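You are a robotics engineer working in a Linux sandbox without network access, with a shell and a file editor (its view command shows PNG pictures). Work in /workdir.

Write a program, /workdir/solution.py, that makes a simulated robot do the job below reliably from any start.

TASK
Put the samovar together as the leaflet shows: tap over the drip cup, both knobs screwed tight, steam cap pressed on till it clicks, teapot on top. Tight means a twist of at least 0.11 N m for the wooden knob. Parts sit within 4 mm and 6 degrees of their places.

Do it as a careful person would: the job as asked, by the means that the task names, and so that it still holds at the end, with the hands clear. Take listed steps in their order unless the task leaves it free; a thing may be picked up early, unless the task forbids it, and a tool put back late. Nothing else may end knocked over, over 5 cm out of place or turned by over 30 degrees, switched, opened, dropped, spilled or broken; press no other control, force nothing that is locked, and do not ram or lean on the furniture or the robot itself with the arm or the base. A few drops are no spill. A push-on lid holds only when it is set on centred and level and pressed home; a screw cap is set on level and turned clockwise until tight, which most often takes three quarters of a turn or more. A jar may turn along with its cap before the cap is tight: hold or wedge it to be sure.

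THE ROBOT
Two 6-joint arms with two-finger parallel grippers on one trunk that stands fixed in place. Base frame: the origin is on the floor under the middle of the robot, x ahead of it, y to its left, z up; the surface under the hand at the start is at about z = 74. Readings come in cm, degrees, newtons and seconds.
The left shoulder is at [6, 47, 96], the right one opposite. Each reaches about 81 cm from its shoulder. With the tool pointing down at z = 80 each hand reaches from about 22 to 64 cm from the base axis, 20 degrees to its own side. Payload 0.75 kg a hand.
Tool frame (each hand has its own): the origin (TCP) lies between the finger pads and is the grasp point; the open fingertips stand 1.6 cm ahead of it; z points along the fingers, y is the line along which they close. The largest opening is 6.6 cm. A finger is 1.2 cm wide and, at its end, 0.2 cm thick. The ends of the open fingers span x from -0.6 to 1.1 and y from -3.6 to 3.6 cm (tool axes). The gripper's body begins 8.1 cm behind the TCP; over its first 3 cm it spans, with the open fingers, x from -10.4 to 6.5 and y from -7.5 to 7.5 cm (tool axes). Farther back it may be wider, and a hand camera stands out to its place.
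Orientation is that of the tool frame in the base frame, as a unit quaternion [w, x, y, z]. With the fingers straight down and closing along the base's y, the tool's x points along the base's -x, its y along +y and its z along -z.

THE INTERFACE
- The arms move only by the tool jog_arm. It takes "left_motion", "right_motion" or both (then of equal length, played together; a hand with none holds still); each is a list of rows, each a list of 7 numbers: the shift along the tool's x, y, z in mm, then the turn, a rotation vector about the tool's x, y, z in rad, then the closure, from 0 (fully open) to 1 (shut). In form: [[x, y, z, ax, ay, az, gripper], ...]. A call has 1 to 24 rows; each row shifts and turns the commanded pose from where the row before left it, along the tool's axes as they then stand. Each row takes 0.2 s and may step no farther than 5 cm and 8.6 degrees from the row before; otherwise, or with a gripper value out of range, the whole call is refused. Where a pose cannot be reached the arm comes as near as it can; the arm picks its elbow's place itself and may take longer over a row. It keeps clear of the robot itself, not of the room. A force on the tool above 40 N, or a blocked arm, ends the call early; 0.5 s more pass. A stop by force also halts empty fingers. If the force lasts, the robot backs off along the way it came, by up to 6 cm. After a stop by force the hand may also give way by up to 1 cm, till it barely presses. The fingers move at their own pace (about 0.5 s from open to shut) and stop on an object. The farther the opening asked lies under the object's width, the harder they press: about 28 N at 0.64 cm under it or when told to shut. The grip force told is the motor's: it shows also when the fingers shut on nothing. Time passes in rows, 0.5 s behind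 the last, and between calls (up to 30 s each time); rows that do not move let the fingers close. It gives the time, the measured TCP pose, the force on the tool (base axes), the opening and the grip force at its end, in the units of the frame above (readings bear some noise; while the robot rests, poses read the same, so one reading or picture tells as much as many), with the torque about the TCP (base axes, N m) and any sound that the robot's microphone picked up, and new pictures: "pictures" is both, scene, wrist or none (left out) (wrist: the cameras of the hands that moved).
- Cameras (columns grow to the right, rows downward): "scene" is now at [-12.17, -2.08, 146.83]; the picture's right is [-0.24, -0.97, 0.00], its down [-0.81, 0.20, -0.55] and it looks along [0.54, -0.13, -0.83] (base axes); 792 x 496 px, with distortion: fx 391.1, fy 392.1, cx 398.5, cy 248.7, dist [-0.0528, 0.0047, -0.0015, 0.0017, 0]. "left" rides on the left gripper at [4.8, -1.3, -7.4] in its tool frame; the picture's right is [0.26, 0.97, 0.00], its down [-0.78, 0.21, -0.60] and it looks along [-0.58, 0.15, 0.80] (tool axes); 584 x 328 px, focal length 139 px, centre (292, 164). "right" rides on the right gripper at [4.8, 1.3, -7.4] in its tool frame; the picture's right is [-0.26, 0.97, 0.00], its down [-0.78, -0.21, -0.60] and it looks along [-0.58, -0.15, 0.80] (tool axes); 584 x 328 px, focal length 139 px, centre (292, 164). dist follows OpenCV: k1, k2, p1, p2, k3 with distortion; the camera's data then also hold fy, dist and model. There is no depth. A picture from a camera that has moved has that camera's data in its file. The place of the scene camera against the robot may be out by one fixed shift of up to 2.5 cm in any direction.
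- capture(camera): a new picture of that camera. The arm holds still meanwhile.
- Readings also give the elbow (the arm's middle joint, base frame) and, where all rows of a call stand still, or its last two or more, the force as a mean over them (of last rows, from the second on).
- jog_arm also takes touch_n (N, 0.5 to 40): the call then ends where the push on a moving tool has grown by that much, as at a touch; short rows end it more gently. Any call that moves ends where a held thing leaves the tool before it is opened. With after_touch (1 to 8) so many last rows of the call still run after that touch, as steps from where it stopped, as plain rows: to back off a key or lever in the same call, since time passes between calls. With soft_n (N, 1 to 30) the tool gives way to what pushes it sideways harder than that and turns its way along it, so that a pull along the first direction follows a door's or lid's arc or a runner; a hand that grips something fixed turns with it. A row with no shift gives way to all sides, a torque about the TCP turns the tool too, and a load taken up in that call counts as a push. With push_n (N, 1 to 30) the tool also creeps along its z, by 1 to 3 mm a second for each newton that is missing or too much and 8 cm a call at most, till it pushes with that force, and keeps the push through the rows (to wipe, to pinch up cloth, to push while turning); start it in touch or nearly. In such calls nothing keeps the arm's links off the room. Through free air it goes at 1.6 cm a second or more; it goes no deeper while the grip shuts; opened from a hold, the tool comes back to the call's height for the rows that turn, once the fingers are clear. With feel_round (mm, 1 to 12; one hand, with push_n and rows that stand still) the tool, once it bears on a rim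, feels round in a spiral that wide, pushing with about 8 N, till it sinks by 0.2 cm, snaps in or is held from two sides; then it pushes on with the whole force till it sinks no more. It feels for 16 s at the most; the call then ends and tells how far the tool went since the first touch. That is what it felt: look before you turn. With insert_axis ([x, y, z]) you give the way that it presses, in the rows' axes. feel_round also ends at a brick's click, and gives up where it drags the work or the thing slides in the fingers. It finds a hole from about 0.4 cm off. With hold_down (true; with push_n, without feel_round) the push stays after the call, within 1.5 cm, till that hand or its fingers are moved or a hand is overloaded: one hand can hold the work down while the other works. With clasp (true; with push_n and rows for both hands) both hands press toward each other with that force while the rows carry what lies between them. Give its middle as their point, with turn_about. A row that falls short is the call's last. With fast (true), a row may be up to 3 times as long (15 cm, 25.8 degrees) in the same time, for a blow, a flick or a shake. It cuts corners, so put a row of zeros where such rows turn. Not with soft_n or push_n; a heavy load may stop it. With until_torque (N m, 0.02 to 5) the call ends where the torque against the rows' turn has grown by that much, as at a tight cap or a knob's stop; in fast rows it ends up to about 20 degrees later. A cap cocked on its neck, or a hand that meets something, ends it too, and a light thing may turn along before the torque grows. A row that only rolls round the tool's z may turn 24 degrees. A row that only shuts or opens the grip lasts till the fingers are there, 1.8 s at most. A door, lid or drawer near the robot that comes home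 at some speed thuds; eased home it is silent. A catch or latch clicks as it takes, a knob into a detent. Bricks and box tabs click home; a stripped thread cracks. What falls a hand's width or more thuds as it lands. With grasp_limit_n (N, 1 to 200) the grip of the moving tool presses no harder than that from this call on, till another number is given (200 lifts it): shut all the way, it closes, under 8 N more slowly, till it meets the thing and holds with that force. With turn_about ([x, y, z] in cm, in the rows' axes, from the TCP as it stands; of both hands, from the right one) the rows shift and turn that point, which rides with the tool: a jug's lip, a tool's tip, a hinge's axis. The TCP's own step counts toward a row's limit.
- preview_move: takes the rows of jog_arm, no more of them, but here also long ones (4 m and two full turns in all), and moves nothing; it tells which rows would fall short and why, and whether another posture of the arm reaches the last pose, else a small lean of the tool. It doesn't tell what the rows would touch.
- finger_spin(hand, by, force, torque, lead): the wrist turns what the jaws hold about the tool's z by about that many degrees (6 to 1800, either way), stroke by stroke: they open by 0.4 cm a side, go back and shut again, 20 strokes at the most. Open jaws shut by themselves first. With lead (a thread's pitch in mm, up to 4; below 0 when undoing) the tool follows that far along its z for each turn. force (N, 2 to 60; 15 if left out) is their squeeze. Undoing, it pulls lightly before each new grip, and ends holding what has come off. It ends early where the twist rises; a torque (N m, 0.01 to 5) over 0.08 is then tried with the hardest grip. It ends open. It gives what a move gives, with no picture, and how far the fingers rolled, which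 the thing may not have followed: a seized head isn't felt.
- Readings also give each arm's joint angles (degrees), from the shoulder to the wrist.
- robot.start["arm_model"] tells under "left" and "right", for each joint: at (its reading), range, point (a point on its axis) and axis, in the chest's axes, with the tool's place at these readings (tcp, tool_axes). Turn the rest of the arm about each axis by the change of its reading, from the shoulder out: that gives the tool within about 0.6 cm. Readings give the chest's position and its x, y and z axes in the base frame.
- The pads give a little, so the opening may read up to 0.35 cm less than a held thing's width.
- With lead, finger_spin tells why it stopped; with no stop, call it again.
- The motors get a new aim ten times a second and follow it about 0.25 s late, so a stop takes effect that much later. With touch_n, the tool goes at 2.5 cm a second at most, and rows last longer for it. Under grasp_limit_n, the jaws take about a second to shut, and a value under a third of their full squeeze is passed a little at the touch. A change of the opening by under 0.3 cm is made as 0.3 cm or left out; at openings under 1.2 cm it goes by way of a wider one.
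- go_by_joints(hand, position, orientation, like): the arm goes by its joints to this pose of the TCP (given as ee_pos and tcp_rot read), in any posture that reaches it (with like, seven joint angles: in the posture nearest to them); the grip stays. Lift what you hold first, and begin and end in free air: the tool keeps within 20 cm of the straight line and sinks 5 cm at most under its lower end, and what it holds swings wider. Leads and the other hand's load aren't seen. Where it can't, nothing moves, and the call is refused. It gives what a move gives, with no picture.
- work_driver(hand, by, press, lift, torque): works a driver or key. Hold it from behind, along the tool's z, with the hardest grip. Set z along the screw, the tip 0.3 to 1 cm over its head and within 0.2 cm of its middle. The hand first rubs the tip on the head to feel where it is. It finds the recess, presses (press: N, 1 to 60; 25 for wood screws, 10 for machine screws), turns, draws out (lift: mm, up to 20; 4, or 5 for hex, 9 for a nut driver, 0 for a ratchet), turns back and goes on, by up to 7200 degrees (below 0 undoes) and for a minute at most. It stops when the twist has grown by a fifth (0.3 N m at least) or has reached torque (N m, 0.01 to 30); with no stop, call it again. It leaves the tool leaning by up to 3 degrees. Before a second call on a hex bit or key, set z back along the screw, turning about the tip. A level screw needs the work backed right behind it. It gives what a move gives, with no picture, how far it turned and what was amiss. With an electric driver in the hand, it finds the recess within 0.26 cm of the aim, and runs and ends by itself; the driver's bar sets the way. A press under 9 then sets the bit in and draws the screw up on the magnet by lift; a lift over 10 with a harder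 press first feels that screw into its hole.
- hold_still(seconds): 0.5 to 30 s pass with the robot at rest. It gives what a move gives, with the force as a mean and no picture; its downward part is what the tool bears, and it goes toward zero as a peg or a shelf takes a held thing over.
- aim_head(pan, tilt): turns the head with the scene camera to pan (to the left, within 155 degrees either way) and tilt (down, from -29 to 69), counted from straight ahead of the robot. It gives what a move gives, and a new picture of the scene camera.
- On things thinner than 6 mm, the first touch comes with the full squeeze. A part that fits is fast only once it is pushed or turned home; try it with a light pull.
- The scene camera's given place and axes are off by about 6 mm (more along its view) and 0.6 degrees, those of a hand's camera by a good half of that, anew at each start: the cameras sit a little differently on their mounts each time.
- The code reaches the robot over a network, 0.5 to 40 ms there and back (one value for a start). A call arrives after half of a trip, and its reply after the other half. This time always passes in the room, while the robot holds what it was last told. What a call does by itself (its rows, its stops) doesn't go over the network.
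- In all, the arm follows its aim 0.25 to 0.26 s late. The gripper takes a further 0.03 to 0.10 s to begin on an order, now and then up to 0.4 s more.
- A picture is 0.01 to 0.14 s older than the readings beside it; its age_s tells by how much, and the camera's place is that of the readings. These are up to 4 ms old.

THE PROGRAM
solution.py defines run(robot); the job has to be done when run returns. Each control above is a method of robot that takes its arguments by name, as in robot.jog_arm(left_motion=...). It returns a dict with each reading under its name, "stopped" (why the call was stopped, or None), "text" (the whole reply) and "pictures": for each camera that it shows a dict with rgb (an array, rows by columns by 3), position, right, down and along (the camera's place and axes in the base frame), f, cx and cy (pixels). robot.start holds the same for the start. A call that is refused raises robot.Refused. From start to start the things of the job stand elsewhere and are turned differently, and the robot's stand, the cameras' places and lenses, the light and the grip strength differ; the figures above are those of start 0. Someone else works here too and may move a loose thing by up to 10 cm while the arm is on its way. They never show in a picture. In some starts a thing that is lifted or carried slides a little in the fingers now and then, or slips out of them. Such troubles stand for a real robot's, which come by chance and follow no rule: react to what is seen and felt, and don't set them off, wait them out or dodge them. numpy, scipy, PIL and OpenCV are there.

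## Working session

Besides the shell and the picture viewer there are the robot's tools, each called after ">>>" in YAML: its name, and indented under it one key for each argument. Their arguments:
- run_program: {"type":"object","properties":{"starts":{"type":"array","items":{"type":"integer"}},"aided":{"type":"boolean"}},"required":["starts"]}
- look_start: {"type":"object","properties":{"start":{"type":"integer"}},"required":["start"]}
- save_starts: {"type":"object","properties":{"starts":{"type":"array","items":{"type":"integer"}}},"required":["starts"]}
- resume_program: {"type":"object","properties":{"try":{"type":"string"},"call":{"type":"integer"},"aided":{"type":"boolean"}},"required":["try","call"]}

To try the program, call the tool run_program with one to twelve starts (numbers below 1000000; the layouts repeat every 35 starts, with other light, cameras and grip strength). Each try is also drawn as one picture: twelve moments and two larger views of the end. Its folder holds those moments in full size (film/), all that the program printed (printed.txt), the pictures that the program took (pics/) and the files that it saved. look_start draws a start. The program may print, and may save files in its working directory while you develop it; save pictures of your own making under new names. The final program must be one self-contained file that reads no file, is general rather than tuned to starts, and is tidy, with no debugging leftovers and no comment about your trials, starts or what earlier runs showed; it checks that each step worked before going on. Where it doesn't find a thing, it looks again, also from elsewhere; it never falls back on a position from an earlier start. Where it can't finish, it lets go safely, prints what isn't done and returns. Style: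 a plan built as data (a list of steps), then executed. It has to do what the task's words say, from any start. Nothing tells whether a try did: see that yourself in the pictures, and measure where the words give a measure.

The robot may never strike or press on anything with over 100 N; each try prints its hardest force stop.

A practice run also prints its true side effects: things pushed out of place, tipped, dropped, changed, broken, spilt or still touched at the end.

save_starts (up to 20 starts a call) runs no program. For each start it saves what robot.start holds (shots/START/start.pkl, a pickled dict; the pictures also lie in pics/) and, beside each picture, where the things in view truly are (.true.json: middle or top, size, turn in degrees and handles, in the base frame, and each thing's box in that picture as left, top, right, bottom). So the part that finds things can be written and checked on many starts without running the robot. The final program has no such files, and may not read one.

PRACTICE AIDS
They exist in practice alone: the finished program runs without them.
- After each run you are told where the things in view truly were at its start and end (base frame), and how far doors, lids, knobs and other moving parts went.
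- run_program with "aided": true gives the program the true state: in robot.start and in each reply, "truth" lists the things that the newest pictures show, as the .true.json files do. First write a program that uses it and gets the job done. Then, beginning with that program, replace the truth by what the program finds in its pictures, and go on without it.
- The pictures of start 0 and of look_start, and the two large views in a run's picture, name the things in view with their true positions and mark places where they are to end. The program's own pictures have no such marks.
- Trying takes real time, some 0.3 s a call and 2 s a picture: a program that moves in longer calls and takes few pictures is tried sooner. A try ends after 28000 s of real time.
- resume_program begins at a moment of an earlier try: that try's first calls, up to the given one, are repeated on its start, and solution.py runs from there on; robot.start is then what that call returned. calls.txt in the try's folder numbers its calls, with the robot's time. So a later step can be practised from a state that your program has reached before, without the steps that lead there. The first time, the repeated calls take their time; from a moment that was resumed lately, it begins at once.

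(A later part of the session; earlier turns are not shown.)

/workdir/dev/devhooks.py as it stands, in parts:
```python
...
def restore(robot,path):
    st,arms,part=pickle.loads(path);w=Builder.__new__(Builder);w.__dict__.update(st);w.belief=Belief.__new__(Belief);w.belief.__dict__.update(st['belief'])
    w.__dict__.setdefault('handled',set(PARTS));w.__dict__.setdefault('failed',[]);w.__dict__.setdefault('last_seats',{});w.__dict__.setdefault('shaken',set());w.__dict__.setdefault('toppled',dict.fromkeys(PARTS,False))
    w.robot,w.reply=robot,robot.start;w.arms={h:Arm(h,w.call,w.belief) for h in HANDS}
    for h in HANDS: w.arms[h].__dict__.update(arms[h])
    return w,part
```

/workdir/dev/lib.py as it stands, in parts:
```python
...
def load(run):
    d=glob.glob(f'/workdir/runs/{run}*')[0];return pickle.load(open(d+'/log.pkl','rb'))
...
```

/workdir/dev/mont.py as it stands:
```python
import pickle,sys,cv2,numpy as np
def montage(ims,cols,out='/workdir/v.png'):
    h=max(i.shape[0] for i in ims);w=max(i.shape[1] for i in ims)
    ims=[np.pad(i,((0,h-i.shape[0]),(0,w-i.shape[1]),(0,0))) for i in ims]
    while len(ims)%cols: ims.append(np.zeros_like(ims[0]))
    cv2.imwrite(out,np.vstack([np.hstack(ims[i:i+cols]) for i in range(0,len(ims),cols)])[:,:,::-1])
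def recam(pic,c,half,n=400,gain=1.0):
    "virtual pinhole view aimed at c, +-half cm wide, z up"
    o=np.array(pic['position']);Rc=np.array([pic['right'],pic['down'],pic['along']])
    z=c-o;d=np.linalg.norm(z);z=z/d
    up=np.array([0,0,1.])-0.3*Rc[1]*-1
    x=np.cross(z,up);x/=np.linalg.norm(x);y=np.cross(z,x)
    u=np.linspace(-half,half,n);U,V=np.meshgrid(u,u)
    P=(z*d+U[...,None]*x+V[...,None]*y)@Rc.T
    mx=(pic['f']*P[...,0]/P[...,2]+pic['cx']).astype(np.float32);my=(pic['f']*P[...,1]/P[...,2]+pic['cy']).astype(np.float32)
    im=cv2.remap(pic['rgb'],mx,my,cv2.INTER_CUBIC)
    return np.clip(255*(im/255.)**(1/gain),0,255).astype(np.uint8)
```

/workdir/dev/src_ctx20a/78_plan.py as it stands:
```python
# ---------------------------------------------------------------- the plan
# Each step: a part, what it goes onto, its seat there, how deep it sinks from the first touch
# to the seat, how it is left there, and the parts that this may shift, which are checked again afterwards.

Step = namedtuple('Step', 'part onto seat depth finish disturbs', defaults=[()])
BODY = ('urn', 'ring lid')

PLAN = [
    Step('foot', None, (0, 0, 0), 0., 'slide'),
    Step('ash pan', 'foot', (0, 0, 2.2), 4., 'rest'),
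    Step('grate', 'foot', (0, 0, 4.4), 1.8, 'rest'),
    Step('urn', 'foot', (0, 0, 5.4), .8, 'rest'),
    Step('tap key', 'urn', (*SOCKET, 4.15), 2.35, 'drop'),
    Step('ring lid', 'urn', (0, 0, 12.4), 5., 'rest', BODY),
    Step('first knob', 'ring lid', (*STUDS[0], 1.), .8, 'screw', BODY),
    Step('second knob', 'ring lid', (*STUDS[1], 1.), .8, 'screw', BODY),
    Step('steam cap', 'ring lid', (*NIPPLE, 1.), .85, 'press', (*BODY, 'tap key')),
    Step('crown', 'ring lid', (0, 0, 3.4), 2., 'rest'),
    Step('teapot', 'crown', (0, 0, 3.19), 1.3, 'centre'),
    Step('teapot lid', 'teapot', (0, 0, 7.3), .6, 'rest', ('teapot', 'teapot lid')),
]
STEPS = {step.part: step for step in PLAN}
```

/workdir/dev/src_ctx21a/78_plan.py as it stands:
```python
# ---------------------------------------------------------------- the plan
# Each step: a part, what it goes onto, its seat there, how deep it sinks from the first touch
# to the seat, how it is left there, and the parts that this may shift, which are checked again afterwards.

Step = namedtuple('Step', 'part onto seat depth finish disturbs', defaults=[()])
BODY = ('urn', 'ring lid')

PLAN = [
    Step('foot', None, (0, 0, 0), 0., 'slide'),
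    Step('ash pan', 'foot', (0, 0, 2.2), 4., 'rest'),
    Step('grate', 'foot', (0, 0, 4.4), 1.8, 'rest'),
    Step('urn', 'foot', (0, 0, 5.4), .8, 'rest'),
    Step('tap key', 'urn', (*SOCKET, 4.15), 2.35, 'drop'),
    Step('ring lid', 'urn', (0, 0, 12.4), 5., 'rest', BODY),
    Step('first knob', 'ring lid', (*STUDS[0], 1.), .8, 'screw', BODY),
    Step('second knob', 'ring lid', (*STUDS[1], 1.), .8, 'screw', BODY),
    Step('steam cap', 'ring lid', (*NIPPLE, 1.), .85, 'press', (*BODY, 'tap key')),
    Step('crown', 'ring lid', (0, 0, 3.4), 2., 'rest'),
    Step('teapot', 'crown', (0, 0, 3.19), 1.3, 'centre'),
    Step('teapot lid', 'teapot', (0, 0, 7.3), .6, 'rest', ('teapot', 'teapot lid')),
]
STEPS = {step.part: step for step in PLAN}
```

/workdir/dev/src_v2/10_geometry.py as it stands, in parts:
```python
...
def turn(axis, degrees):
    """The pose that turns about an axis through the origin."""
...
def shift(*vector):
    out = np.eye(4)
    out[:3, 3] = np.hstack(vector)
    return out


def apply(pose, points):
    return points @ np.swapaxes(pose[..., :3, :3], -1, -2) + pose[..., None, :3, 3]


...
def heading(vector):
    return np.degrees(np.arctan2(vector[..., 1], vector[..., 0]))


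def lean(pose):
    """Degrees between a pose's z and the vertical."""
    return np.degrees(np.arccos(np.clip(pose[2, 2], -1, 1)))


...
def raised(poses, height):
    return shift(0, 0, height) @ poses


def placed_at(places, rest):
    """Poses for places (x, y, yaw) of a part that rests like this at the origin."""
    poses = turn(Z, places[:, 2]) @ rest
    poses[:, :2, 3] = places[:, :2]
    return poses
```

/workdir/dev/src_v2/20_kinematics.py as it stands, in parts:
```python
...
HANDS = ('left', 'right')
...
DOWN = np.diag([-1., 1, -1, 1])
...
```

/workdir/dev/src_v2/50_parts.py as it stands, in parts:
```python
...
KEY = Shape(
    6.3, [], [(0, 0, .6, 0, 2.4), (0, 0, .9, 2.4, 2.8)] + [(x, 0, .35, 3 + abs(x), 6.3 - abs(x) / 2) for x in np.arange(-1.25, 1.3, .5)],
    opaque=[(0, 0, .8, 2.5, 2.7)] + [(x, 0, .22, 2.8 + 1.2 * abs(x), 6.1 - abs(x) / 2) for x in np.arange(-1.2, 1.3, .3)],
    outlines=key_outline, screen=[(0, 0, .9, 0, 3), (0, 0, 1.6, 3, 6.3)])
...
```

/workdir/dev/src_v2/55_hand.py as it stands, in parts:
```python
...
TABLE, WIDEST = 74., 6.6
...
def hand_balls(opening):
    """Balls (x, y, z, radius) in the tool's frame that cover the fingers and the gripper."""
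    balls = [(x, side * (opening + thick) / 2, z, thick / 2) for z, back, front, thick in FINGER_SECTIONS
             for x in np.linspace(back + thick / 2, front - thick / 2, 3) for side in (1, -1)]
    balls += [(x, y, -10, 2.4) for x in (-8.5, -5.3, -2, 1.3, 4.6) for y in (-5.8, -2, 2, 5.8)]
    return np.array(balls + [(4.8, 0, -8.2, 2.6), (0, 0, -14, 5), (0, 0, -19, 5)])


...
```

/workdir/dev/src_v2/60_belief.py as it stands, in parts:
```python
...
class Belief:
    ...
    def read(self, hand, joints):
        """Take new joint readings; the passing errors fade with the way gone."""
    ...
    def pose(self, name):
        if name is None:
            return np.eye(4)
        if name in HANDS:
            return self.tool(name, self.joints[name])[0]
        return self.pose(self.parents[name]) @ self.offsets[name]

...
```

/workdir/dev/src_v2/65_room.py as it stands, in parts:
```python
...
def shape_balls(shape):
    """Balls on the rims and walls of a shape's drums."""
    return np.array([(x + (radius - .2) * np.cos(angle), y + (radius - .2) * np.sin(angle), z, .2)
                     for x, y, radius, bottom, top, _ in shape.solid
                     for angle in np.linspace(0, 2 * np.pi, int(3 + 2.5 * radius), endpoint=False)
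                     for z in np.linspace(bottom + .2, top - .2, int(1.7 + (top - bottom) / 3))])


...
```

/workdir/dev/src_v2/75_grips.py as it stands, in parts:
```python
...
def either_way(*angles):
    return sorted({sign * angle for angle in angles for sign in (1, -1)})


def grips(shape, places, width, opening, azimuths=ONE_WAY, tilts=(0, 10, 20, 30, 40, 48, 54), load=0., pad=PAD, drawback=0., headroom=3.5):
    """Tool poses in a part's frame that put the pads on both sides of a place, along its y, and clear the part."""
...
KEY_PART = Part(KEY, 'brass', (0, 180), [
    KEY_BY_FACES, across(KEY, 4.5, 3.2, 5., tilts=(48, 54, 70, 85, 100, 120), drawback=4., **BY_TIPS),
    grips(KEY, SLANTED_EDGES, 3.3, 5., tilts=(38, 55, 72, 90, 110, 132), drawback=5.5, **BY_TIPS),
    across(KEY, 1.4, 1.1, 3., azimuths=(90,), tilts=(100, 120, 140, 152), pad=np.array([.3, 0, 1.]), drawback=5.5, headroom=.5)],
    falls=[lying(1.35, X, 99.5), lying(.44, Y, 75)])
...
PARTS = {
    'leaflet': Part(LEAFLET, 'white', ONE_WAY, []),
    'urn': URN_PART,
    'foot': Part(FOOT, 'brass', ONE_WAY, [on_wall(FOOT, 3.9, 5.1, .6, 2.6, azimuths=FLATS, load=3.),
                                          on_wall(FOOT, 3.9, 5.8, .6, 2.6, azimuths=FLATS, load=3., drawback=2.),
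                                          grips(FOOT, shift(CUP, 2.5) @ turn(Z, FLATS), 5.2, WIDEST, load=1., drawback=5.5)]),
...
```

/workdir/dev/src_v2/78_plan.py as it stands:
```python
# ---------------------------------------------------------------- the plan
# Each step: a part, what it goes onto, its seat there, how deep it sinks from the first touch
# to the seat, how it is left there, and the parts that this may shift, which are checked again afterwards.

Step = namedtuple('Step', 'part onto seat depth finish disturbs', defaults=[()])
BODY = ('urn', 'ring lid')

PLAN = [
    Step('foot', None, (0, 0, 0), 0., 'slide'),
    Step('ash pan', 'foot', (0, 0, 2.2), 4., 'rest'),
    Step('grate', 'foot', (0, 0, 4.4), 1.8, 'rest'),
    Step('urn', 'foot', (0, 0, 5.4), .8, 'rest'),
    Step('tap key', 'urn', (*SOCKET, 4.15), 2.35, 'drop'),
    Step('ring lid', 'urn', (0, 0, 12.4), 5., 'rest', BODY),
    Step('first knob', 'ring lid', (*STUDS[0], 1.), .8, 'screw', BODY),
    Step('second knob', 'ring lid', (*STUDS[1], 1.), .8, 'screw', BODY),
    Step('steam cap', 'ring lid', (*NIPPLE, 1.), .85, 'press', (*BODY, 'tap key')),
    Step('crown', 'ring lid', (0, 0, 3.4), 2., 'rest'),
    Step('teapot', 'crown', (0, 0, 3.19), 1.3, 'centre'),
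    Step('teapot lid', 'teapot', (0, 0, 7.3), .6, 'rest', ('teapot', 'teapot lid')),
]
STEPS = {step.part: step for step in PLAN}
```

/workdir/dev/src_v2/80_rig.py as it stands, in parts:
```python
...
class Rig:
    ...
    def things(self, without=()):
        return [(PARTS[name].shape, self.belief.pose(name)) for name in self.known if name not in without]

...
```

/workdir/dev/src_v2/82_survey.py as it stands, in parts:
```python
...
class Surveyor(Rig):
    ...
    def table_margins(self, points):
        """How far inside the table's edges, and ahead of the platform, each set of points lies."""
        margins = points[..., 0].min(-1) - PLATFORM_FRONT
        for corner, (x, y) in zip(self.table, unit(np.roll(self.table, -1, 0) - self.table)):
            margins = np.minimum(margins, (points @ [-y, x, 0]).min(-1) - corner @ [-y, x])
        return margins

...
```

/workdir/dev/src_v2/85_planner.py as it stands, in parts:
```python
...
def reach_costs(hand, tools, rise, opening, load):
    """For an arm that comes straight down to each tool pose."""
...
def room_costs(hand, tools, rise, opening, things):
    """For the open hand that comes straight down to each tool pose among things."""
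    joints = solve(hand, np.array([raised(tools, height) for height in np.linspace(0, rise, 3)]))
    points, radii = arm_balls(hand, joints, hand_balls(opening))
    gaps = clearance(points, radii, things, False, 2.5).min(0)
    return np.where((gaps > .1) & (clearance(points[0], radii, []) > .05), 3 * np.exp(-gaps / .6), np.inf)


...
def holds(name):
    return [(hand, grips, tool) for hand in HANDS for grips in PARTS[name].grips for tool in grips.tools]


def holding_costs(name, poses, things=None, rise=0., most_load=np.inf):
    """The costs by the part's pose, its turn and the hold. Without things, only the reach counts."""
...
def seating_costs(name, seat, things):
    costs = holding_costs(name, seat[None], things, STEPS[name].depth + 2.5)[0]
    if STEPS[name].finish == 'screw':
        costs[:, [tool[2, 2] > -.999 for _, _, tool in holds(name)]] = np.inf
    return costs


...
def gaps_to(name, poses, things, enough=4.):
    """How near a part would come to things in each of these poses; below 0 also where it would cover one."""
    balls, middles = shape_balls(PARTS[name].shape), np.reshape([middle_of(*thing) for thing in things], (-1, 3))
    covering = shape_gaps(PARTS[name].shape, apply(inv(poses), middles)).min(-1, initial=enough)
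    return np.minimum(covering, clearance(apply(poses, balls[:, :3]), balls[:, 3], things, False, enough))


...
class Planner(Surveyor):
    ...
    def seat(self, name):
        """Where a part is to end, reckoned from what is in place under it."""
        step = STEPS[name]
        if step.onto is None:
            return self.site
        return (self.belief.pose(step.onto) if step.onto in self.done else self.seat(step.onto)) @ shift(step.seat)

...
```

```bash
cd /workdir/dev && cat src/90_hands.py | grep -v '#dev' | cut -c1-170 | sed -n 260,480p; grep -n "def watch" -B1 -A32 src/8*.py | grep -v '#dev' | cut -d- -f3- | cut -c1-170;  grep -n "def spot(" -A42 src/8*.py | cut -d- -f3- | cut -c1-170; grep -n "tap key" src/78_plan.py
```

```text
        arm.set_fingers(PARTS[name].grips[0].opening)
        self.belief.loosen('urn', spread(.05, .02, .2, 2))
        if self.snaps == snaps:
            raise Trouble(f'the {name} does not click')

    def let_go(self, name, leg, onto):
        arm, belief = self.arms[leg.hand], self.belief
        self.held = None
        if belief.parents[name] == leg.hand:
            belief.hang(name, onto)
            belief.loosen(name, spread(.2, .15, 2, 1))
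        else:
            belief.pin(name, leg.hand, shift((arm.tool @ inv(leg.grip) - belief.pose(name))[:3, 3]) @ belief.pose(name), HELD_BY)
        if onto is None:
            belief.pin(name, None, leg.goal, ON_TABLE)
        belief.loads[leg.hand] = 0
        arm.bear(0)
        arm.set_fingers(min(self.reply[leg.hand + '_width'] + 1.1, leg.grips.opening))
        arm.glide(raised(arm.tool, leg.grips.rise), pace=.5, free=False)

    def deliver(self, name, leg):
        """Take the held part to the leg's end, and leave it there."""
        belief, snaps, self.held = self.belief, self.snaps, (name, leg)
        step = STEPS[name] if leg.final else Step(name, None, None, 0., 'stand')
        place, thread = inv(belief.pose(step.onto)) @ leg.goal, THREAD * (step.finish == 'screw')
        approach = Approach(self, leg.hand, name, step.onto, raised(place, thread), step.depth - thread)
        self.go(leg.hand, belief.readings_for(leg.hand, approach.tool(step.depth + 2.5)))
        approach.watch(.1)
        if step.finish == 'screw':
            approach.catch_thread()
            self.screw(name, leg, FREE_TURN)
        elif step.finish == 'press':
            approach.insert()
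        else:
            approach.set_down(RELEASE_HEIGHTS[step.finish], step.finish == 'centre')
        felt_home = leg.final and (approach.height < .5 or approach.gives_way) and PARTS[name].shape.radius < SMALL
        self.let_go(name, leg, step.onto)
        if felt_home and name not in self.fastened:
            self.rest_on_seat(name)
        if step.finish == 'press':
            if self.snaps == snaps:
                leg = leg._replace(hand=self.straighten(name, leg))
                self.press(name, leg.hand)
            self.fasten(name)
            self.fastened.append(name)
        self.confirm(leg.hand, step.onto if name in self.fastened else name)

    def screw_on(self, name, leg):
        """Finish a knob that was left on its stud."""
        self.grasp(name, leg)
        self.screw(name, leg, 0)
        self.let_go(name, leg, STEPS[name].onto)
        self.look(leg.hand, STEPS[name].onto)

    def carry(self, name, leg):
        """Take a part along one leg of its way. A wide one will hide its seat, so that is looked at first."""
        onto = STEPS[name].onto if leg.final else None
        place = inv(self.belief.pose(onto)) @ leg.goal
        if onto and PARTS[name].shape.radius > 6 and not self.belief.parents[name]:
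            self.go(leg.hand, self.belief.readings_for(leg.hand, raised(leg.goal @ leg.grip, STEPS[name].depth + 1)))
            self.look(leg.hand)
        if onto and self.foot_astray():
            raise Trouble('the foot has moved')
        self.grasp(name, leg)
        self.lift(name, leg)
        self.deliver(name, leg._replace(goal=self.belief.pose(onto) @ place))

    def recover(self):
        """After trouble: get both hands empty and clear of all things."""
        for hand, arm in self.arms.items():
            name, leg = self.held if self.held and self.held[1].hand == hand else (None, None)
            width, lost = self.reply[hand + '_width'], []
            if name and width < max(leg.grips.width - .6, SHUT):
                name = self.held = None
            if not name:
                lost = [part for part in PARTS if self.belief.parents.get(part) == hand]
                for part in lost:
                    self.lose(part)
                self.belief.loads[hand] = arm.load = 0
                if width < WIDEST - .3:
                    arm.set_fingers(min(width + 1.5, WIDEST))
            if clearance(*arm_balls(hand, arm.joints, hand_balls(width)), self.things()) < 2 or arm.adrift:
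                arm.glide(raised(arm.tool, 6), free=False)
            if name:
                self.deliver(name, self.leg_aside(name, leg))
            for part in set(lost) & set(self.known):
                self.confirm(hand, part)

src/80_rig.py:219:    def watch(self, hand, name, creep):
        """Look at a held part, which may have crept by about so much in the fingers. False: a big one does not show."""
        self.belief.loosen(name, self.play(name, creep, 10 * creep))
        return self.look(hand, name) is not False or PARTS[name].shape.radius < SMALL or bool(self.look('scene', name))


src/88_approach.py:36:    def watch(self, creep):
        """Look, and insist that a place on the table is still free, or else that part and foot are where they are believed."""
        shows = self.rig.watch(self.arm.hand, self.name, creep)
        if not self.onto:
            if gaps_to(self.name, self.goal[None], self.rig.things([self.name]))[0] < .5:
                raise Trouble(f'the place for the {self.name} is taken')
        elif not shows:
            raise Trouble(f'the {self.name} does not hang as it was taken')
        elif self.rig.foot_astray():
            raise Trouble('the foot has moved')

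    def hover(self):
        self.arm.glide(self.tool(self.depth + self.run_up + .5))
        self.watch(.03)

    def aim(self, aside=(0, 0), across=.07):
        """Come to where a dip leads to the seat's mouth, or so far aside from it."""
        start = self.arm.before_dip(self.tool(self.depth - .12, aside), self.run_up + .12)
        self.arm.glide(start)
        self.settle(start, across, .2)

    def poke(self, aside, deep=.5):
        """Let the part down till it is so deep inside the seat, or on its rim. False: it pushed a seat that gives way."""
        self.aim(aside)
        free = self.arm.dip(self.height - self.depth + deep, TIPPING if self.gives_way else 6.)
        return free or not self.gives_way

    def find_mouth(self):
        """Poke round about, short of the seat's bottom, till the part sinks past the rim; returns how far aside that was."""
        deep, steady = min(.5, self.depth - .24), True
        for count, aside in enumerate(POKES):
            if count % 3 == 0 or not steady:
src/80_rig.py:70:    def spot(self, picture, name, shape, starts=None, needed=SHOWN, slack=np.zeros((6, 6))):
        """Fit a thing from the best of starts, or near where it is believed; slack is the covariance of an unnoticed move.

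        Returns the share of its marks that show, and learns from the fit if that is over needed. None: it is out of view.
        """
        picture.pose, prior = self.belief.pose(picture.camera), self.belief.pose(name)
        screens = self.things([name])
        count = len(placed_marks(picture, shape, prior, screens)[0])
        if count < 18:
            return None
        doubt = self.belief.relation(name, picture.camera)[1]
        loose = 3 * (doubt + slack) + 4 * MODEL_ERROR
        fits = [refine(picture, shape, start, prior, loose, screens)
                for start in starts or likely_poses(picture, shape, prior, doubt + slack, screens)]
        pose, information, share, seen = max(fits, key=lambda fit: fit[2] * min(fit[3], count))
        error = MODEL_ERROR + one_way((prior - picture.pose)[:3, 3] * (.003 + .025 / shape.radius), 0, 0, 0)
        if shape is KEY:
            error = error + spin(prior, 5)
        if shape in (URN, LID, TEAPOT) and seen:
            looks, screens, turned, plain = self.find_turn(picture, name, pose, loose)
            angle = turn_from(prior, turned)
            jumped = abs(angle) > 1.5 + 2.5 * np.degrees(np.sqrt(doubt[5, 5]))
            if not plain or jumped and not fits_better(picture, looks, turned, turned @ turn(Z, -angle), screens):
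                if plain: say('    JUMP REFUSED', name, angle)  #dev
                turned, error = pose, error + spin(prior, 50)
            elif jumped:
                slack = slack + spin(prior, angle)
                loose = 3 * (doubt + slack) + 4 * MODEL_ERROR
            say('    turn', name, plain, f'{turn_from(prior, turned):.1f}')  #dev
            pose, information, share, seen = refine(picture, looks, turned, prior, loose, screens, ROUNDS[2:])
        step = between(prior, pose)
        surprise = step @ inv(loose) @ step
        trace_spot(self, picture, picture.camera, name, shape, screens, pose, step, share, seen, count, surprise, share > needed and seen > .6 * count and surprise < 12) 
        if seen < .6 * count or surprise > 12:
            return 0.
        if share > needed:
            blur = inv(np.eye(6) + information @ error)
            if slack.any():
                self.belief.loosen(name, slack)
            self.belief.learn(name, picture.camera, blur @ information, blur @ (information + inv(loose)) @ step)
        return share

    def find_turn(self, picture, name, pose, doubt):
13:    Step('tap key', 'urn', (*SOCKET, 4.15), 2.35, 'drop'),
17:    Step('steam cap', 'ring lid', (*NIPPLE, 1.), .85, 'press', (*BODY, 'tap key')),
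```

```bash
cd /workdir/dev && cat > t_.py <<'E'
from lib import *
L=load('073_start413')
print(type(L), len(L) if not isinstance(L,dict) else L.keys())
LOG=L[0] if isinstance(L,tuple) else L
ims=[]
for i,e in enumerate(LOG):
    r=e[-1] if isinstance(e,(tuple,list)) else e
    if 310<=i<=330 and r and r.get('pictures',{}).get('left'):
        im=r['pictures']['left']['rgb']
        if isinstance(im,bytes) or im.ndim==1: im=cv2.imdecode(np.frombuffer(im,np.uint8),1)
        ims.append(cv2.resize(im[90:230,200:380],None,fx=2.5,fy=2.5,interpolation=cv2.INTER_CUBIC));print(i)
montage(ims[-4:],2)
E
python3 t_.py
```

```text
<class 'tuple'> 2
321
323
325
```

View /workdir/v.png

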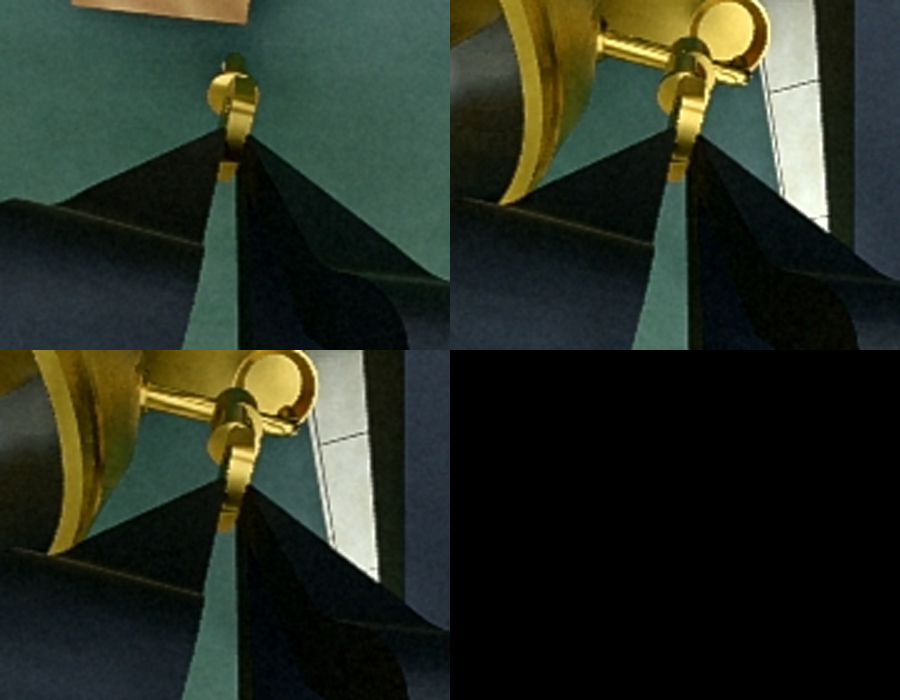

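```bash
cd /workdir/dev && grep -v '#dev' src/88_approach.py | sed -n '1,35p;60,140p' | cut -c1-170; sed -n 150,222p src/80_rig.py | grep -v '#dev' | cut -c1-170; ./g.sh 073_start413 400 456 "NOPE" "inch|dip |pins|  find|twin|turn |  drag " | head -30
```

```text
# ---------------------------------------------------------------- approach

POKES = np.array([(0, 0)] * 2 + [turn(Z, angle)[:2, 0] * .27 for angle in (0, 180, 60, 240, 120, 300)]
                 + [turn(Z, angle)[:2, 0] * .48 for angle in range(30, 390, 60)])
THREAD, PITCH = .6, .1  # cm that a knob goes down while it is screwed on, and in one turn
TIPPING = 1.7  # N on the tap that begin to tip the urn
UNSEEN = .28  # the share of its marks under which the urn is taken to be tipped
SUNK = .11  # cm by which a knob on its stud lies lower than on the stud's tip


class Approach:
    """A held part on its way down into a seat that is depth deep, at a place in the frame of what it goes onto."""

    def __init__(self, rig, hand, name, onto, place, depth):
        self.rig, self.belief, self.arm = rig, rig.belief, rig.arms[hand]
        self.name, self.onto, self.place, self.depth = name, onto, place, depth
        self.gives_way = bool(onto) and STEPS[name].finish == 'drop'
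        self.run_up = 1.2 if self.gives_way else .5

    @property
    def goal(self):
        return self.belief.pose(self.onto) @ self.place

    @property
    def height(self):
        return self.belief.pose(self.name)[2, 3] - self.goal[2, 3]

    def tool(self, height, aside=(0, 0)):
        """The tool's pose that has the part so high over its goal."""
        return shift(aside, height) @ self.goal @ inv(self.belief.offsets[self.name])

    def settle(self, tool, across, up):
        self.arm.settle(tool, self.belief.offsets[self.name][:3, 3], across, up)

    def watch(self, creep):
        return free or not self.gives_way

    def find_mouth(self):
        """Poke round about, short of the seat's bottom, till the part sinks past the rim; returns how far aside that was."""
        deep, steady = min(.5, self.depth - .24), True
        for count, aside in enumerate(POKES):
            if count % 3 == 0 or not steady:
                self.hover()
            steady = self.poke(aside, deep)
            if STEPS[self.onto].finish == 'centre':
                self.belief.loosen(self.onto, spread(.17, .02, .2, 1))
            if not steady:
                self.belief.loosen(self.onto, spread(.08, .02, .2, 2))
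            elif self.depth - self.height > .66 * deep:
                return aside
        raise Trouble(f'the {self.name} does not go in')

    def upset(self):
        """Whether the seat has gone down under the part, so that what bears it no longer shows where it stood."""
        share = self.rig.spot(self.rig.picture(self.arm.hand), self.onto, PARTS[self.onto].shape)
        return share is not None and share < UNSEEN

    def insert(self):
        """Lower the part till it is nearly home; a ledge on the way is taken as a second mouth."""
        for _ in range(3):
            aside = self.find_mouth()
            for _ in range(int(2.5 * self.depth)):
                if self.height > .85:
                    self.arm.glide(self.tool(max(self.height - .7, .7 if self.gives_way else .5), aside), free=False)
            if self.gives_way and self.upset():
                self.arm.glide(self.tool(self.depth + self.run_up, aside), pace=.15, free=False)
                self.belief.loosen(self.onto, spread(.15, .02, .2, 6))
                self.belief.loosen(self.name, self.rig.play(self.name, .3, 3))
            elif self.height < 1:
                return
            else:
                self.depth = self.height
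        raise Trouble(f'the {self.name} sticks')

    def set_down(self, height, centred):
        """Bring the part to so high over its goal; where its seat will not centre it, the arm has to."""
        if self.depth:
            self.insert()
        else:
            self.hover()
            self.aim(across=.3)
        if self.onto and PARTS[self.name].shape.radius > SMALL:
            self.watch(.03)
            if lean(inv(self.goal) @ self.belief.pose(self.name)) > 6 or self.height > 1.2:
                raise Trouble(f'the {self.name} has caught on its seat')
        if centred:
            self.settle(self.tool(height), .07, .1)
        else:
            self.arm.dip(self.height - height, resistance=3)

    def hooked(self):
        """Whether the lid comes along when the knob is lifted a little; if so, both are set down again."""
        lid, down = self.belief.pose(self.onto), self.arm.tool
        self.arm.glide(raised(down, .9), free=False)
        picture = self.rig.picture(self.arm.hand)
        lifted = refine(picture, LID, raised(lid, .2), lid, spread(.2, .4, 3, 2), self.rig.things([self.onto]))[0]
        if ((lifted - lid) @ self.place)[2, 3] < .35:
            return False
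        self.arm.glide(raised(down, -.1), free=False)
        return True

    def catch_thread(self):
        """Set a knob on its stud. It is on if it sinks deeper than it did beside the hole, or if it holds the lid."""
        self.hover()
        sideways, outward = unit(self.arm.tool[:2, 1]), self.goal[:2, 3] - self.belief.pose(self.onto)[:2, 3]
        self.poke(np.copysign(.6, sideways @ outward) * sideways)
        self.belief.gauge(self.name, self.onto, self.belief.pose(self.name)[:3, 3], Z, self.depth - self.height, .02)
        on_tip = self.arm.joints
        for aside in POKES:
            if self.hooked():
                return
            self.hover()
            self.poke(aside)
            if self.belief.tool(self.arm.hand, on_tip)[0][2, 3] - self.arm.tool[2, 3] > SUNK:
                return
        raise Trouble(f'the {self.name} does not find its stud')
        others += [(PARTS[lost].shape, self.belief.pose(STEPS[lost].onto) @ seat) for lost, seat in self.last_seats.items()]
        found = locate(covered(picture, others), tones(picture), part, rests, middle, span)
        if found:
            fitted, resting = found
            faceless = part.turns == ANY_TURN and on_end(resting)
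            self.toppled[name] = part.turns == ONE_WAY and not on_end(resting)
            self.enter(name, resting, spread(2, .03, .2, .1 if faceless else 8))
            self.spot(picture, name, part.shape, [fitted], needed=.3)
            if part.turns == ONE_WAY or lean(resting) > 45 and part.shape is not CAP:
                self.twins[name] = 0.
                self.weigh_twin(picture, name)
        return bool(found)

    def gone(self, picture, name, share):
        """Whether a part on the table is plainly not where it was believed."""
        shape, pose, others = PARTS[name].shape, self.belief.pose(name), self.things([name])
        if shape is FOOT and share < .1 and 'urn' not in self.belief.riders(name):
            if len(placed_marks(picture, shape, pose, others)[0]) > 60:
                return True
        return share <= SHOWN and vanished(covered(picture, others), tones(picture), shape, pose)

    def study(self, picture):
        """Learn from all parts in a picture; tells for each the share of its marks that show where it was believed."""
        eye, zoom = picture.pose[:3, 3], picture.focal[0] / 139
        reach = {name: norm(self.belief.pose(name)[:3, 3] - eye) / zoom for name in self.known}
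        order = sorted(self.known, key=lambda name: reach[name] / PARTS[name].shape.radius ** .5)
        shares = {name: self.spot(picture, name, PARTS[name].shape) for name in order if reach[name] < 25 + 5 * PARTS[name].shape.radius}
        for name, share in shares.items():
            if share is None or self.belief.parents[name]:
                continue
            if self.gone(picture, name, share):
                shares[name] = float(self.find(picture, name, self.belief.pose(name)[:2, 3], 14))
            elif name in self.twins:
                self.weigh_twin(picture, name)
        return shares

    def look(self, source, name=None):
        """Learn from a new picture; tells whether the named part shows where it was believed or nearby. None: it is out of view."""
        picture = self.picture(source)
        share = self.study(picture).get(name)
        if share is None:
            return None
        if share > SHOWN or name not in self.known:
            return bool(share > SHOWN)
        shape, parent = PARTS[name].shape, self.belief.parents[name]
        if parent in HANDS:
            moved = self.spot_slipped(picture, name, share)
        elif parent and shape.radius < SMALL and share > FAINT:
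            return True
        else:
            slack = PUSHED if not parent else spin(self.belief.pose(name), 15) if shape is KEY else SLIPPED
            moved = (self.spot(picture, name, shape, needed=.55, slack=slack) or 0) > .55
        if moved or (shape.radius > SMALL or not parent) and (self.spot(picture, name, shape, needed=FAINT) or 0) > FAINT:
            return True
        return not parent and self.find(picture, name, self.belief.pose(name)[:2, 3], 14)

    def spot_slipped(self, picture, name, share):
        """Whether a held part shows better than by this share once it is taken to have slid or swung between the pads."""
        shape, pose, pads = PARTS[name].shape, self.belief.pose(name), self.belief.pose(self.belief.parents[name]) @ shift(PAD)
        slides = np.array([shift(x, 0, z) for x, z in itertools.product((-.5, 0, .5), repeat=2)])
        guesses, needed = [(shape, slides, .4, 2)], .58
        if shape is CAP:
            guesses += [(CAP_BEFORE_BRASS, slides[[4]], .1, 1), (CAP_BEFORE_BRASS, slides, .4, 2)]
        if shape.radius > SMALL:
            guesses, needed = [(shape, np.vstack([slides, turn(Y, range(-44, 45, 4))]), .4, 16)], max(share + .08, .4)
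        return any((self.spot(picture, name, looks, list(pads @ slips @ inv(pads) @ pose), needed, self.play(name, slide, swing)) or 0) > needed
                   for looks, slips, slide, swing in guesses)

    def watch(self, hand, name, creep):
        """Look at a held part, which may have crept by about so much in the fingers. False: a big one does not show."""
        self.belief.loosen(name, self.play(name, creep, 10 * creep))
        return self.look(hand, name) is not False or PARTS[name].shape.radius < SMALL or bool(self.look('scene', name))
[405] poke [0.27 0.] False [0.11 0.01 1.82 0.7 0.07 -0.13] T c [26.0, 9.1, 86.4] tilt 21 yaw 51.0 be [0.47 0.44 2.08]
[405] sunk 0.53
[409] settled [-0.1 -0.25 3.55 -1.36 -1.2 0.35] T c [26.0, 9.1, 88.1] tilt 22 yaw 48.0 be [0.53 0.43 2.1]
[415] poke [-0.27 0.] False [-0.41 -0.02 2.45 0.03 -0.27 0.3] T c [25.7, 9.3, 87.0] tilt 21 yaw 49.0 be [0.51 0.46 2.1]
[415] sunk -0.10
[418] settled [0.36 -0.06 3.71 -1.57 -0.86 0.17] T c [26.4, 9.4, 88.3] tilt 22 yaw 48.0 be [0.56 0.44 2.13]
[426] poke [0.14 0.23] False [0.01 0.13 2.2 0.05 0.16 -0.17] T c [26.1, 9.5, 86.8] tilt 22 yaw 49.0 be [0.51 0.53 2.12]
[426] sunk 0.15
[433] settled [0.01 -0.57 3.53 -1.89 -0.72 -0.06] T c [26.1, 8.9, 88.2] tilt 23 yaw 48.0 be [0.53 0.42 2.03]
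[442] poke [-0.14 -0.23] True [-0.08 -0.37 1.73 -0.09 0.39 -0.16] T c [26.0, 9.0, 86.4] tilt 23 yaw 49.0 be [0.55 0.52 2.03]
[442] sunk 0.62
[446] upset? 0.6106822827891315 T c [32.8, 5.0, 88.3] tilt 4 yaw -135.0 be [0.26 -0.66 0.05]
[446] down [-0.73 -0.69 0.7 -0.27 0.36 1.98]
[448] opened [-0.02 0. -0.03 0.29 -0.13 -0.09]
[450] UNCONFIRMED tap key
[452] TROUBLE the tap key is not where it was left
[454] STEP tap key t 706.3
[455] locate 0.67 0.37 [29.33 -10.36 74.]
[455] locate 0.95 0.78 [28.77 -14.56 75.34]
[455] locate 0.86 0.56 [29.25 -15.04 74.43]
[455] TROUBLE no way leads the tap key to its seat
```

```bash
cd /workdir/dev && grep -n "def restore" -A16 devhooks.py | cut -c1-200; grep -n "def trace_spot" -A12 devhooks.py | cut -c1-220; cat > t_.py <<'E'
from lib import *
import types
L=load('073_start413');LOG=L[0]
class R: 
    start=LOG[457] if isinstance(LOG[457],dict) else LOG[457][-1]
    Refused=Exception
print(type(LOG[457]))
w,part=restore(R,open('/workdir/runs/073_start413/ck458.pkl','rb').read())
n='tap key'
p=w.belief.pose(n);print(p.round(2),lean(p),w.toppled[n],w.done)
print('truth',[ (t['middle'] if 'middle' in t else t,t.get('tilt')) for r in LOG[-1:] for t in (r if isinstance(r,dict) else r[-1]).get('truth',[]) if t['name']=='tap key'])
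c0=holding_costs(n,p[None])[0];c1=holding_costs(n,p[None],w.things([n]))[0]
print(np.isfinite(c0).sum(),np.isfinite(c1).sum(),c1.min())
H=holds(n)
for k in np.flatnonzero(np.isfinite(c0).any(0)):
    print(H[k][0],[g is H[k][1] for g in PARTS[n].grips].index(True),round(np.degrees(np.arccos(-H[k][2][2,2]))),c0[:,k].min().round(1),c1[:,k].min().round(1),end=' | ')
print()
print('seat',seating_costs(n,w.seat(n),w.things([n])).min())
E
python3 t_.py
```

```text
54:def restore(robot,path):
55-    st,arms,part=pickle.loads(path);w=Builder.__new__(Builder);w.__dict__.update(st);w.belief=Belief.__new__(Belief);w.belief.__dict__.update(st['belief'])
56-    w.__dict__.setdefault('handled',set(PARTS));w.__dict__.setdefault('failed',[]);w.__dict__.setdefault('last_seats',{});w.__dict__.setdefault('shaken',set());w.__dict__.setdefault('toppled',dict.
57-    w.robot,w.reply=robot,robot.start;w.arms={h:Arm(h,w.call,w.belief) for h in HANDS}
58-    for h in HANDS: w.arms[h].__dict__.update(arms[h])
59-    return w,part
38:def trace_spot(rig,picture,camera,name,shape,screens,pose,step,share,seen,count,surprise,good):
39-    t=true_of(rig,name) if name not in HANDS else None
40-    d=norm(pose[:3,3]-picture.pose[:3,3])
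41-    say('    spot',name.ljust(11),'ok ' if good else 'BAD',f'd{d:.0f} sh{share:.2f} n{seen}/{count} sur{surprise:.1f}',step[:3],np.degrees(step[3:]).round(1),'' if t is None else f"true-fit {tpose(t)[:3,3]-pose[:3,3]}
42-    VIEWS.append((len(LOG),name,camera,picture.pose.copy(),pose.copy(),[(n,rig.belief.pose(n)) for n in rig.known if n!=name],good,share))
43-def dump():
44-    pickle.dump((LOG,VIEWS),open('log.pkl','wb'))
45-def true_gap(w,name):
46-    t=true_of(w,name)
47-    if not t: return ''
48-    return f"TRUE z {t['foot_top_z']} c {t['centre']} tilt {t['tilt']} yaw {t['yaw']} belief-err {w.belief.pose(name)[:3,3]-tpose(t)[:3,3]}"
49-def checkpoint(w,step):
50-    say('STEP',step.part,'t',w.reply['time'])
<class 'tuple'>
[[ -0.77   0.1    0.63  28.76]
 [  0.63   0.13   0.76 -14.58]
 [  0.     0.99  -0.17  75.35]
 [  0.     0.     0.     1.  ]] 99.51326936329896 False ['foot', 'ash pan', 'grate', 'urn']
truth [({'name': 'tap key', 'centre': [30.9, -12.1, 74.8], 'size': [3.2, 1.8, 6.3], 'yaw': -38.0, 'tilt': 99, 'foot_top_z': [73.3, 76.3]}, 99)]
21 0 inf
left 2 84 6.3 inf | left 2 56 7.3 inf | left 2 70 6.3 inf | left 2 84 6.5 inf | right 1 100 4.0 inf | right 1 85 4.1 inf | right 2 116 6.3 inf | right 2 100 5.5 inf | right 2 84 5.7 inf | right 2 116 6.1 inf | right 2 100 5.5 inf | right 2 84 5.7 inf | right 2 70 6.6 inf | right 2 84 6.1 inf | right 2 100 5.6 inf | right 2 116 6.1 inf | right 2 70 7.2 inf | right 2 84 6.7 inf | right 2 100 5.9 inf | right 2 116 6.4 inf | right 3 100 5.5 inf | 
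seat 1.7308024531651514
```

```bash
cd /workdir/dev && sed -i '/^print(type/d;/^print(.truth/d;/^for k in np.flat/,$d' t_.py && cat >> t_.py <<'E'
things=w.things([n])
for zc,op in ((4.6,5.),(1.4,3.),(2.6,3.5)):
  c=apply(p,np.array([[0,0,zc]]))[0];h0=heading(p[:3,2])
  print('z',zc,c.round(1))
  for hand in HANDS:
    for az in (-45,-30,-15,0,15,30,45):
      row=[]
      for tilt in (-54,-45,-36,-27,-18,-9,0,9,18,27,36,45,54):
        best=np.inf
        for flip in (0,180):
          t=shift(c)@turn(Z,h0+az)@turn(Y,tilt)@turn(Z,flip)@DOWN@shift(-.3,0,-1.25)
          b=hand_balls(op);low=(apply(t,b[:,:3])[:,2]-b[:,3]).min()
          t=raised(t,max(TABLE+.1-low,0))
          k=reach_costs(hand,t[None],4,op,0)[0]
          if np.isfinite(k): k+=room_costs(hand,t[None],4,op,things)[0]
          if k<best: best,up=k,max(TABLE+.1-low,0)
        if np.isfinite(best): row.append('%d:%.1f(+%.2f)'%(tilt,best,up))
      if row: print(hand,az,*row)
E
python3 t_.py; grep -v '#dev' src/55_hand.py | cut -c1-170
```

```text
[[ -0.77   0.1    0.63  28.76]
 [  0.63   0.13   0.76 -14.58]
 [  0.     0.99  -0.17  75.35]
 [  0.     0.     0.     1.  ]] 99.51326936329896 False ['foot', 'ash pan', 'grate', 'urn']
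21 0 inf
z 4.6 [ 31.6 -11.1  74.6]
right 30 -27:3.6(+0.07)
right 45 -45:3.1(+0.00) -36:1.6(+0.12) -27:2.4(+0.07)
z 1.4 [ 29.6 -13.5  75.1]
right 30 -27:2.4(+0.00) -18:2.4(+0.00)
right 45 -36:1.5(+0.00) -27:1.6(+0.00) -18:2.1(+0.00)
z 2.6 [ 30.4 -12.6  74.9]
right 30 -27:2.6(+0.00)
right 45 -36:2.1(+0.00) -27:1.3(+0.00)
# ---------------------------------------------------------------- the hand
# A finger's y is counted from its pad.

TABLE, WIDEST = 74., 6.6
PAD = np.array([.15, 0, .8])
FINGER_SECTIONS = [(1.45, -.35, .7, .3), (1., -.5, .8, .5), (.4, -.75, .95, .75), (-.4, -1, 1.15, 1.1),
                   (-1.5, -1.4, 1.4, 1.5), (-2.9, -1.9, 1.7, 2), (-4.7, -2.6, 2.7, 2.6), (-6.8, -2.6, 2.6, 2.6)]
FINGER_HULLS = [[(x, y, z) for z, xs, ys in part for x in xs for y in ys] for part in (
    [(1.65, (-.35, .7), (0, .3)), (-3.6, (-2.2, 1.85), (.4, 2.2))],
    [(-3.6, (-2.2, 1.85), (.4, 2.2)), (-4.6, (-2.7, 2.8), (.5, 2.7)), (-7, (-2.8, 2.6), (.5, 2.7))])]


def finger_shape(hand):
    """The edges that the open fingers show to their hand's camera."""
    edges = []
    for side in (1, -1):
        lines = [((-.42, .07, 1.3), (-2.64, .67, -5), (-1, -1, 0)), ((.71, .43, 1.45), (1.25, 1.33, -.9), (1, 1, .5))]
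        if side == (1 if hand == 'left' else -1):
            lines.append(((.4, -.02, 1.58), (-.25, .03, 1.68), (0, -1, 1)))
        for start, end, outward in np.array(lines):
            start, end = (np.array([start, end]) + Y * WIDEST / 2) * [1, side, 1]
            edges.append(line(start, end, outward * [1, side, 1], DARK, pitch=.15))
    return Shape(0, edges, [(0, 0, WIDEST / 2, 0, 0)])


def hand_balls(opening):
    """Balls (x, y, z, radius) in the tool's frame that cover the fingers and the gripper."""
    balls = [(x, side * (opening + thick) / 2, z, thick / 2) for z, back, front, thick in FINGER_SECTIONS
             for x in np.linspace(back + thick / 2, front - thick / 2, 3) for side in (1, -1)]
    balls += [(x, y, -10, 2.4) for x in (-8.5, -5.3, -2, 1.3, 4.6) for y in (-5.8, -2, 2, 5.8)]
    return np.array(balls + [(4.8, 0, -8.2, 2.6), (0, 0, -14, 5), (0, 0, -19, 5)])


def arm_balls(hand, joints, balls):
    """Middles and radii of the balls that ride on the tool and of those that cover the forearm."""
    frames = chain(hand, joints)
    forearm = apply(frames[2], np.outer(np.linspace(0, FOREARM, 7), Z))
    return np.concatenate([apply(frames[-1], balls[:, :3]), forearm], -2), np.r_[balls[:, 3], [5] * 7]
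```

```bash
cd /workdir/dev && sed -i '/^things=w/,$d' t_.py && cp t_.py t0_.py && cat >> t_.py <<'E'
things=w.things([n]);rng=np.random.default_rng(1);ax=w.belief.pose('urn')[:2,3]
P=[]
while len(P)<150:
    r,a=rng.uniform(8,24),rng.uniform(0,6.28)
    q=placed_at(np.array([[*(ax+r*np.array([np.cos(a),np.sin(a)])),rng.uniform(-180,180)]]),KEY_PART.falls[0])
    if gaps_to(n,q,things)[0]>0 and w.table_margins(apply(q,shape_balls(KEY)[:,:3]))[0]>0: P.append(q[0])
P=np.array([p]+P)
def variant(slants,tilts,pad):
    pl=[shift(0,0,4.7)@turn(Y,sag)@turn(X,s) for sag in either_way(9.5) for s in either_way(*slants)]
    g=list(KEY_PART.grips);g[2]=grips(KEY,pl,3.3,5.,tilts=tilts,drawback=5.5,azimuths=(90,),pad=np.array([.3,0,pad]))
    PARTS[n]=KEY_PART._replace(grips=g)
    c=holding_costs(n,P,things).min((1,2));print(slants,tilts,pad,len(g[2].tools),'this',c[0].round(1),'share',np.isfinite(c).mean().round(2))
variant((32,),(38,55,72,90,110,132),1.25)
variant((32,48),(38,55,72,90,110,132),1.25)
variant((32,48),(38,55,72,90,110,122,134),1.25)
variant((32,48),(38,50,62,75,90,105,118,130,142),1.25)
variant((0,32,48),(38,50,62,75,90,105,118,130,142),1.25)
variant((0,32,48),(38,50,62,75,90,105,118,130,142),1.33)
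variant((0,32,52),(38,50,62,75,90,105,118,130,142),1.33)
E
time python3 t_.py | tail -7
```

```text
(32,) (38, 55, 72, 90, 110, 132) 1.25 48 this inf share 0.54
(32, 48) (38, 55, 72, 90, 110, 132) 1.25 92 this inf share 0.58
(32, 48) (38, 55, 72, 90, 110, 122, 134) 1.25 106 this inf share 0.6
(32, 48) (38, 50, 62, 75, 90, 105, 118, 130, 142) 1.25 134 this 8.8 share 0.61
(0, 32, 48) (38, 50, 62, 75, 90, 105, 118, 130, 142) 1.25 170 this 8.8 share 0.61
(0, 32, 48) (38, 50, 62, 75, 90, 105, 118, 130, 142) 1.33 170 this 8.6 share 0.64
(0, 32, 52) (38, 50, 62, 75, 90, 105, 118, 130, 142) 1.33 166 this 8.6 share 0.66
real	0m15.205s
user	0m19.877s
sys	0m2.390s
```

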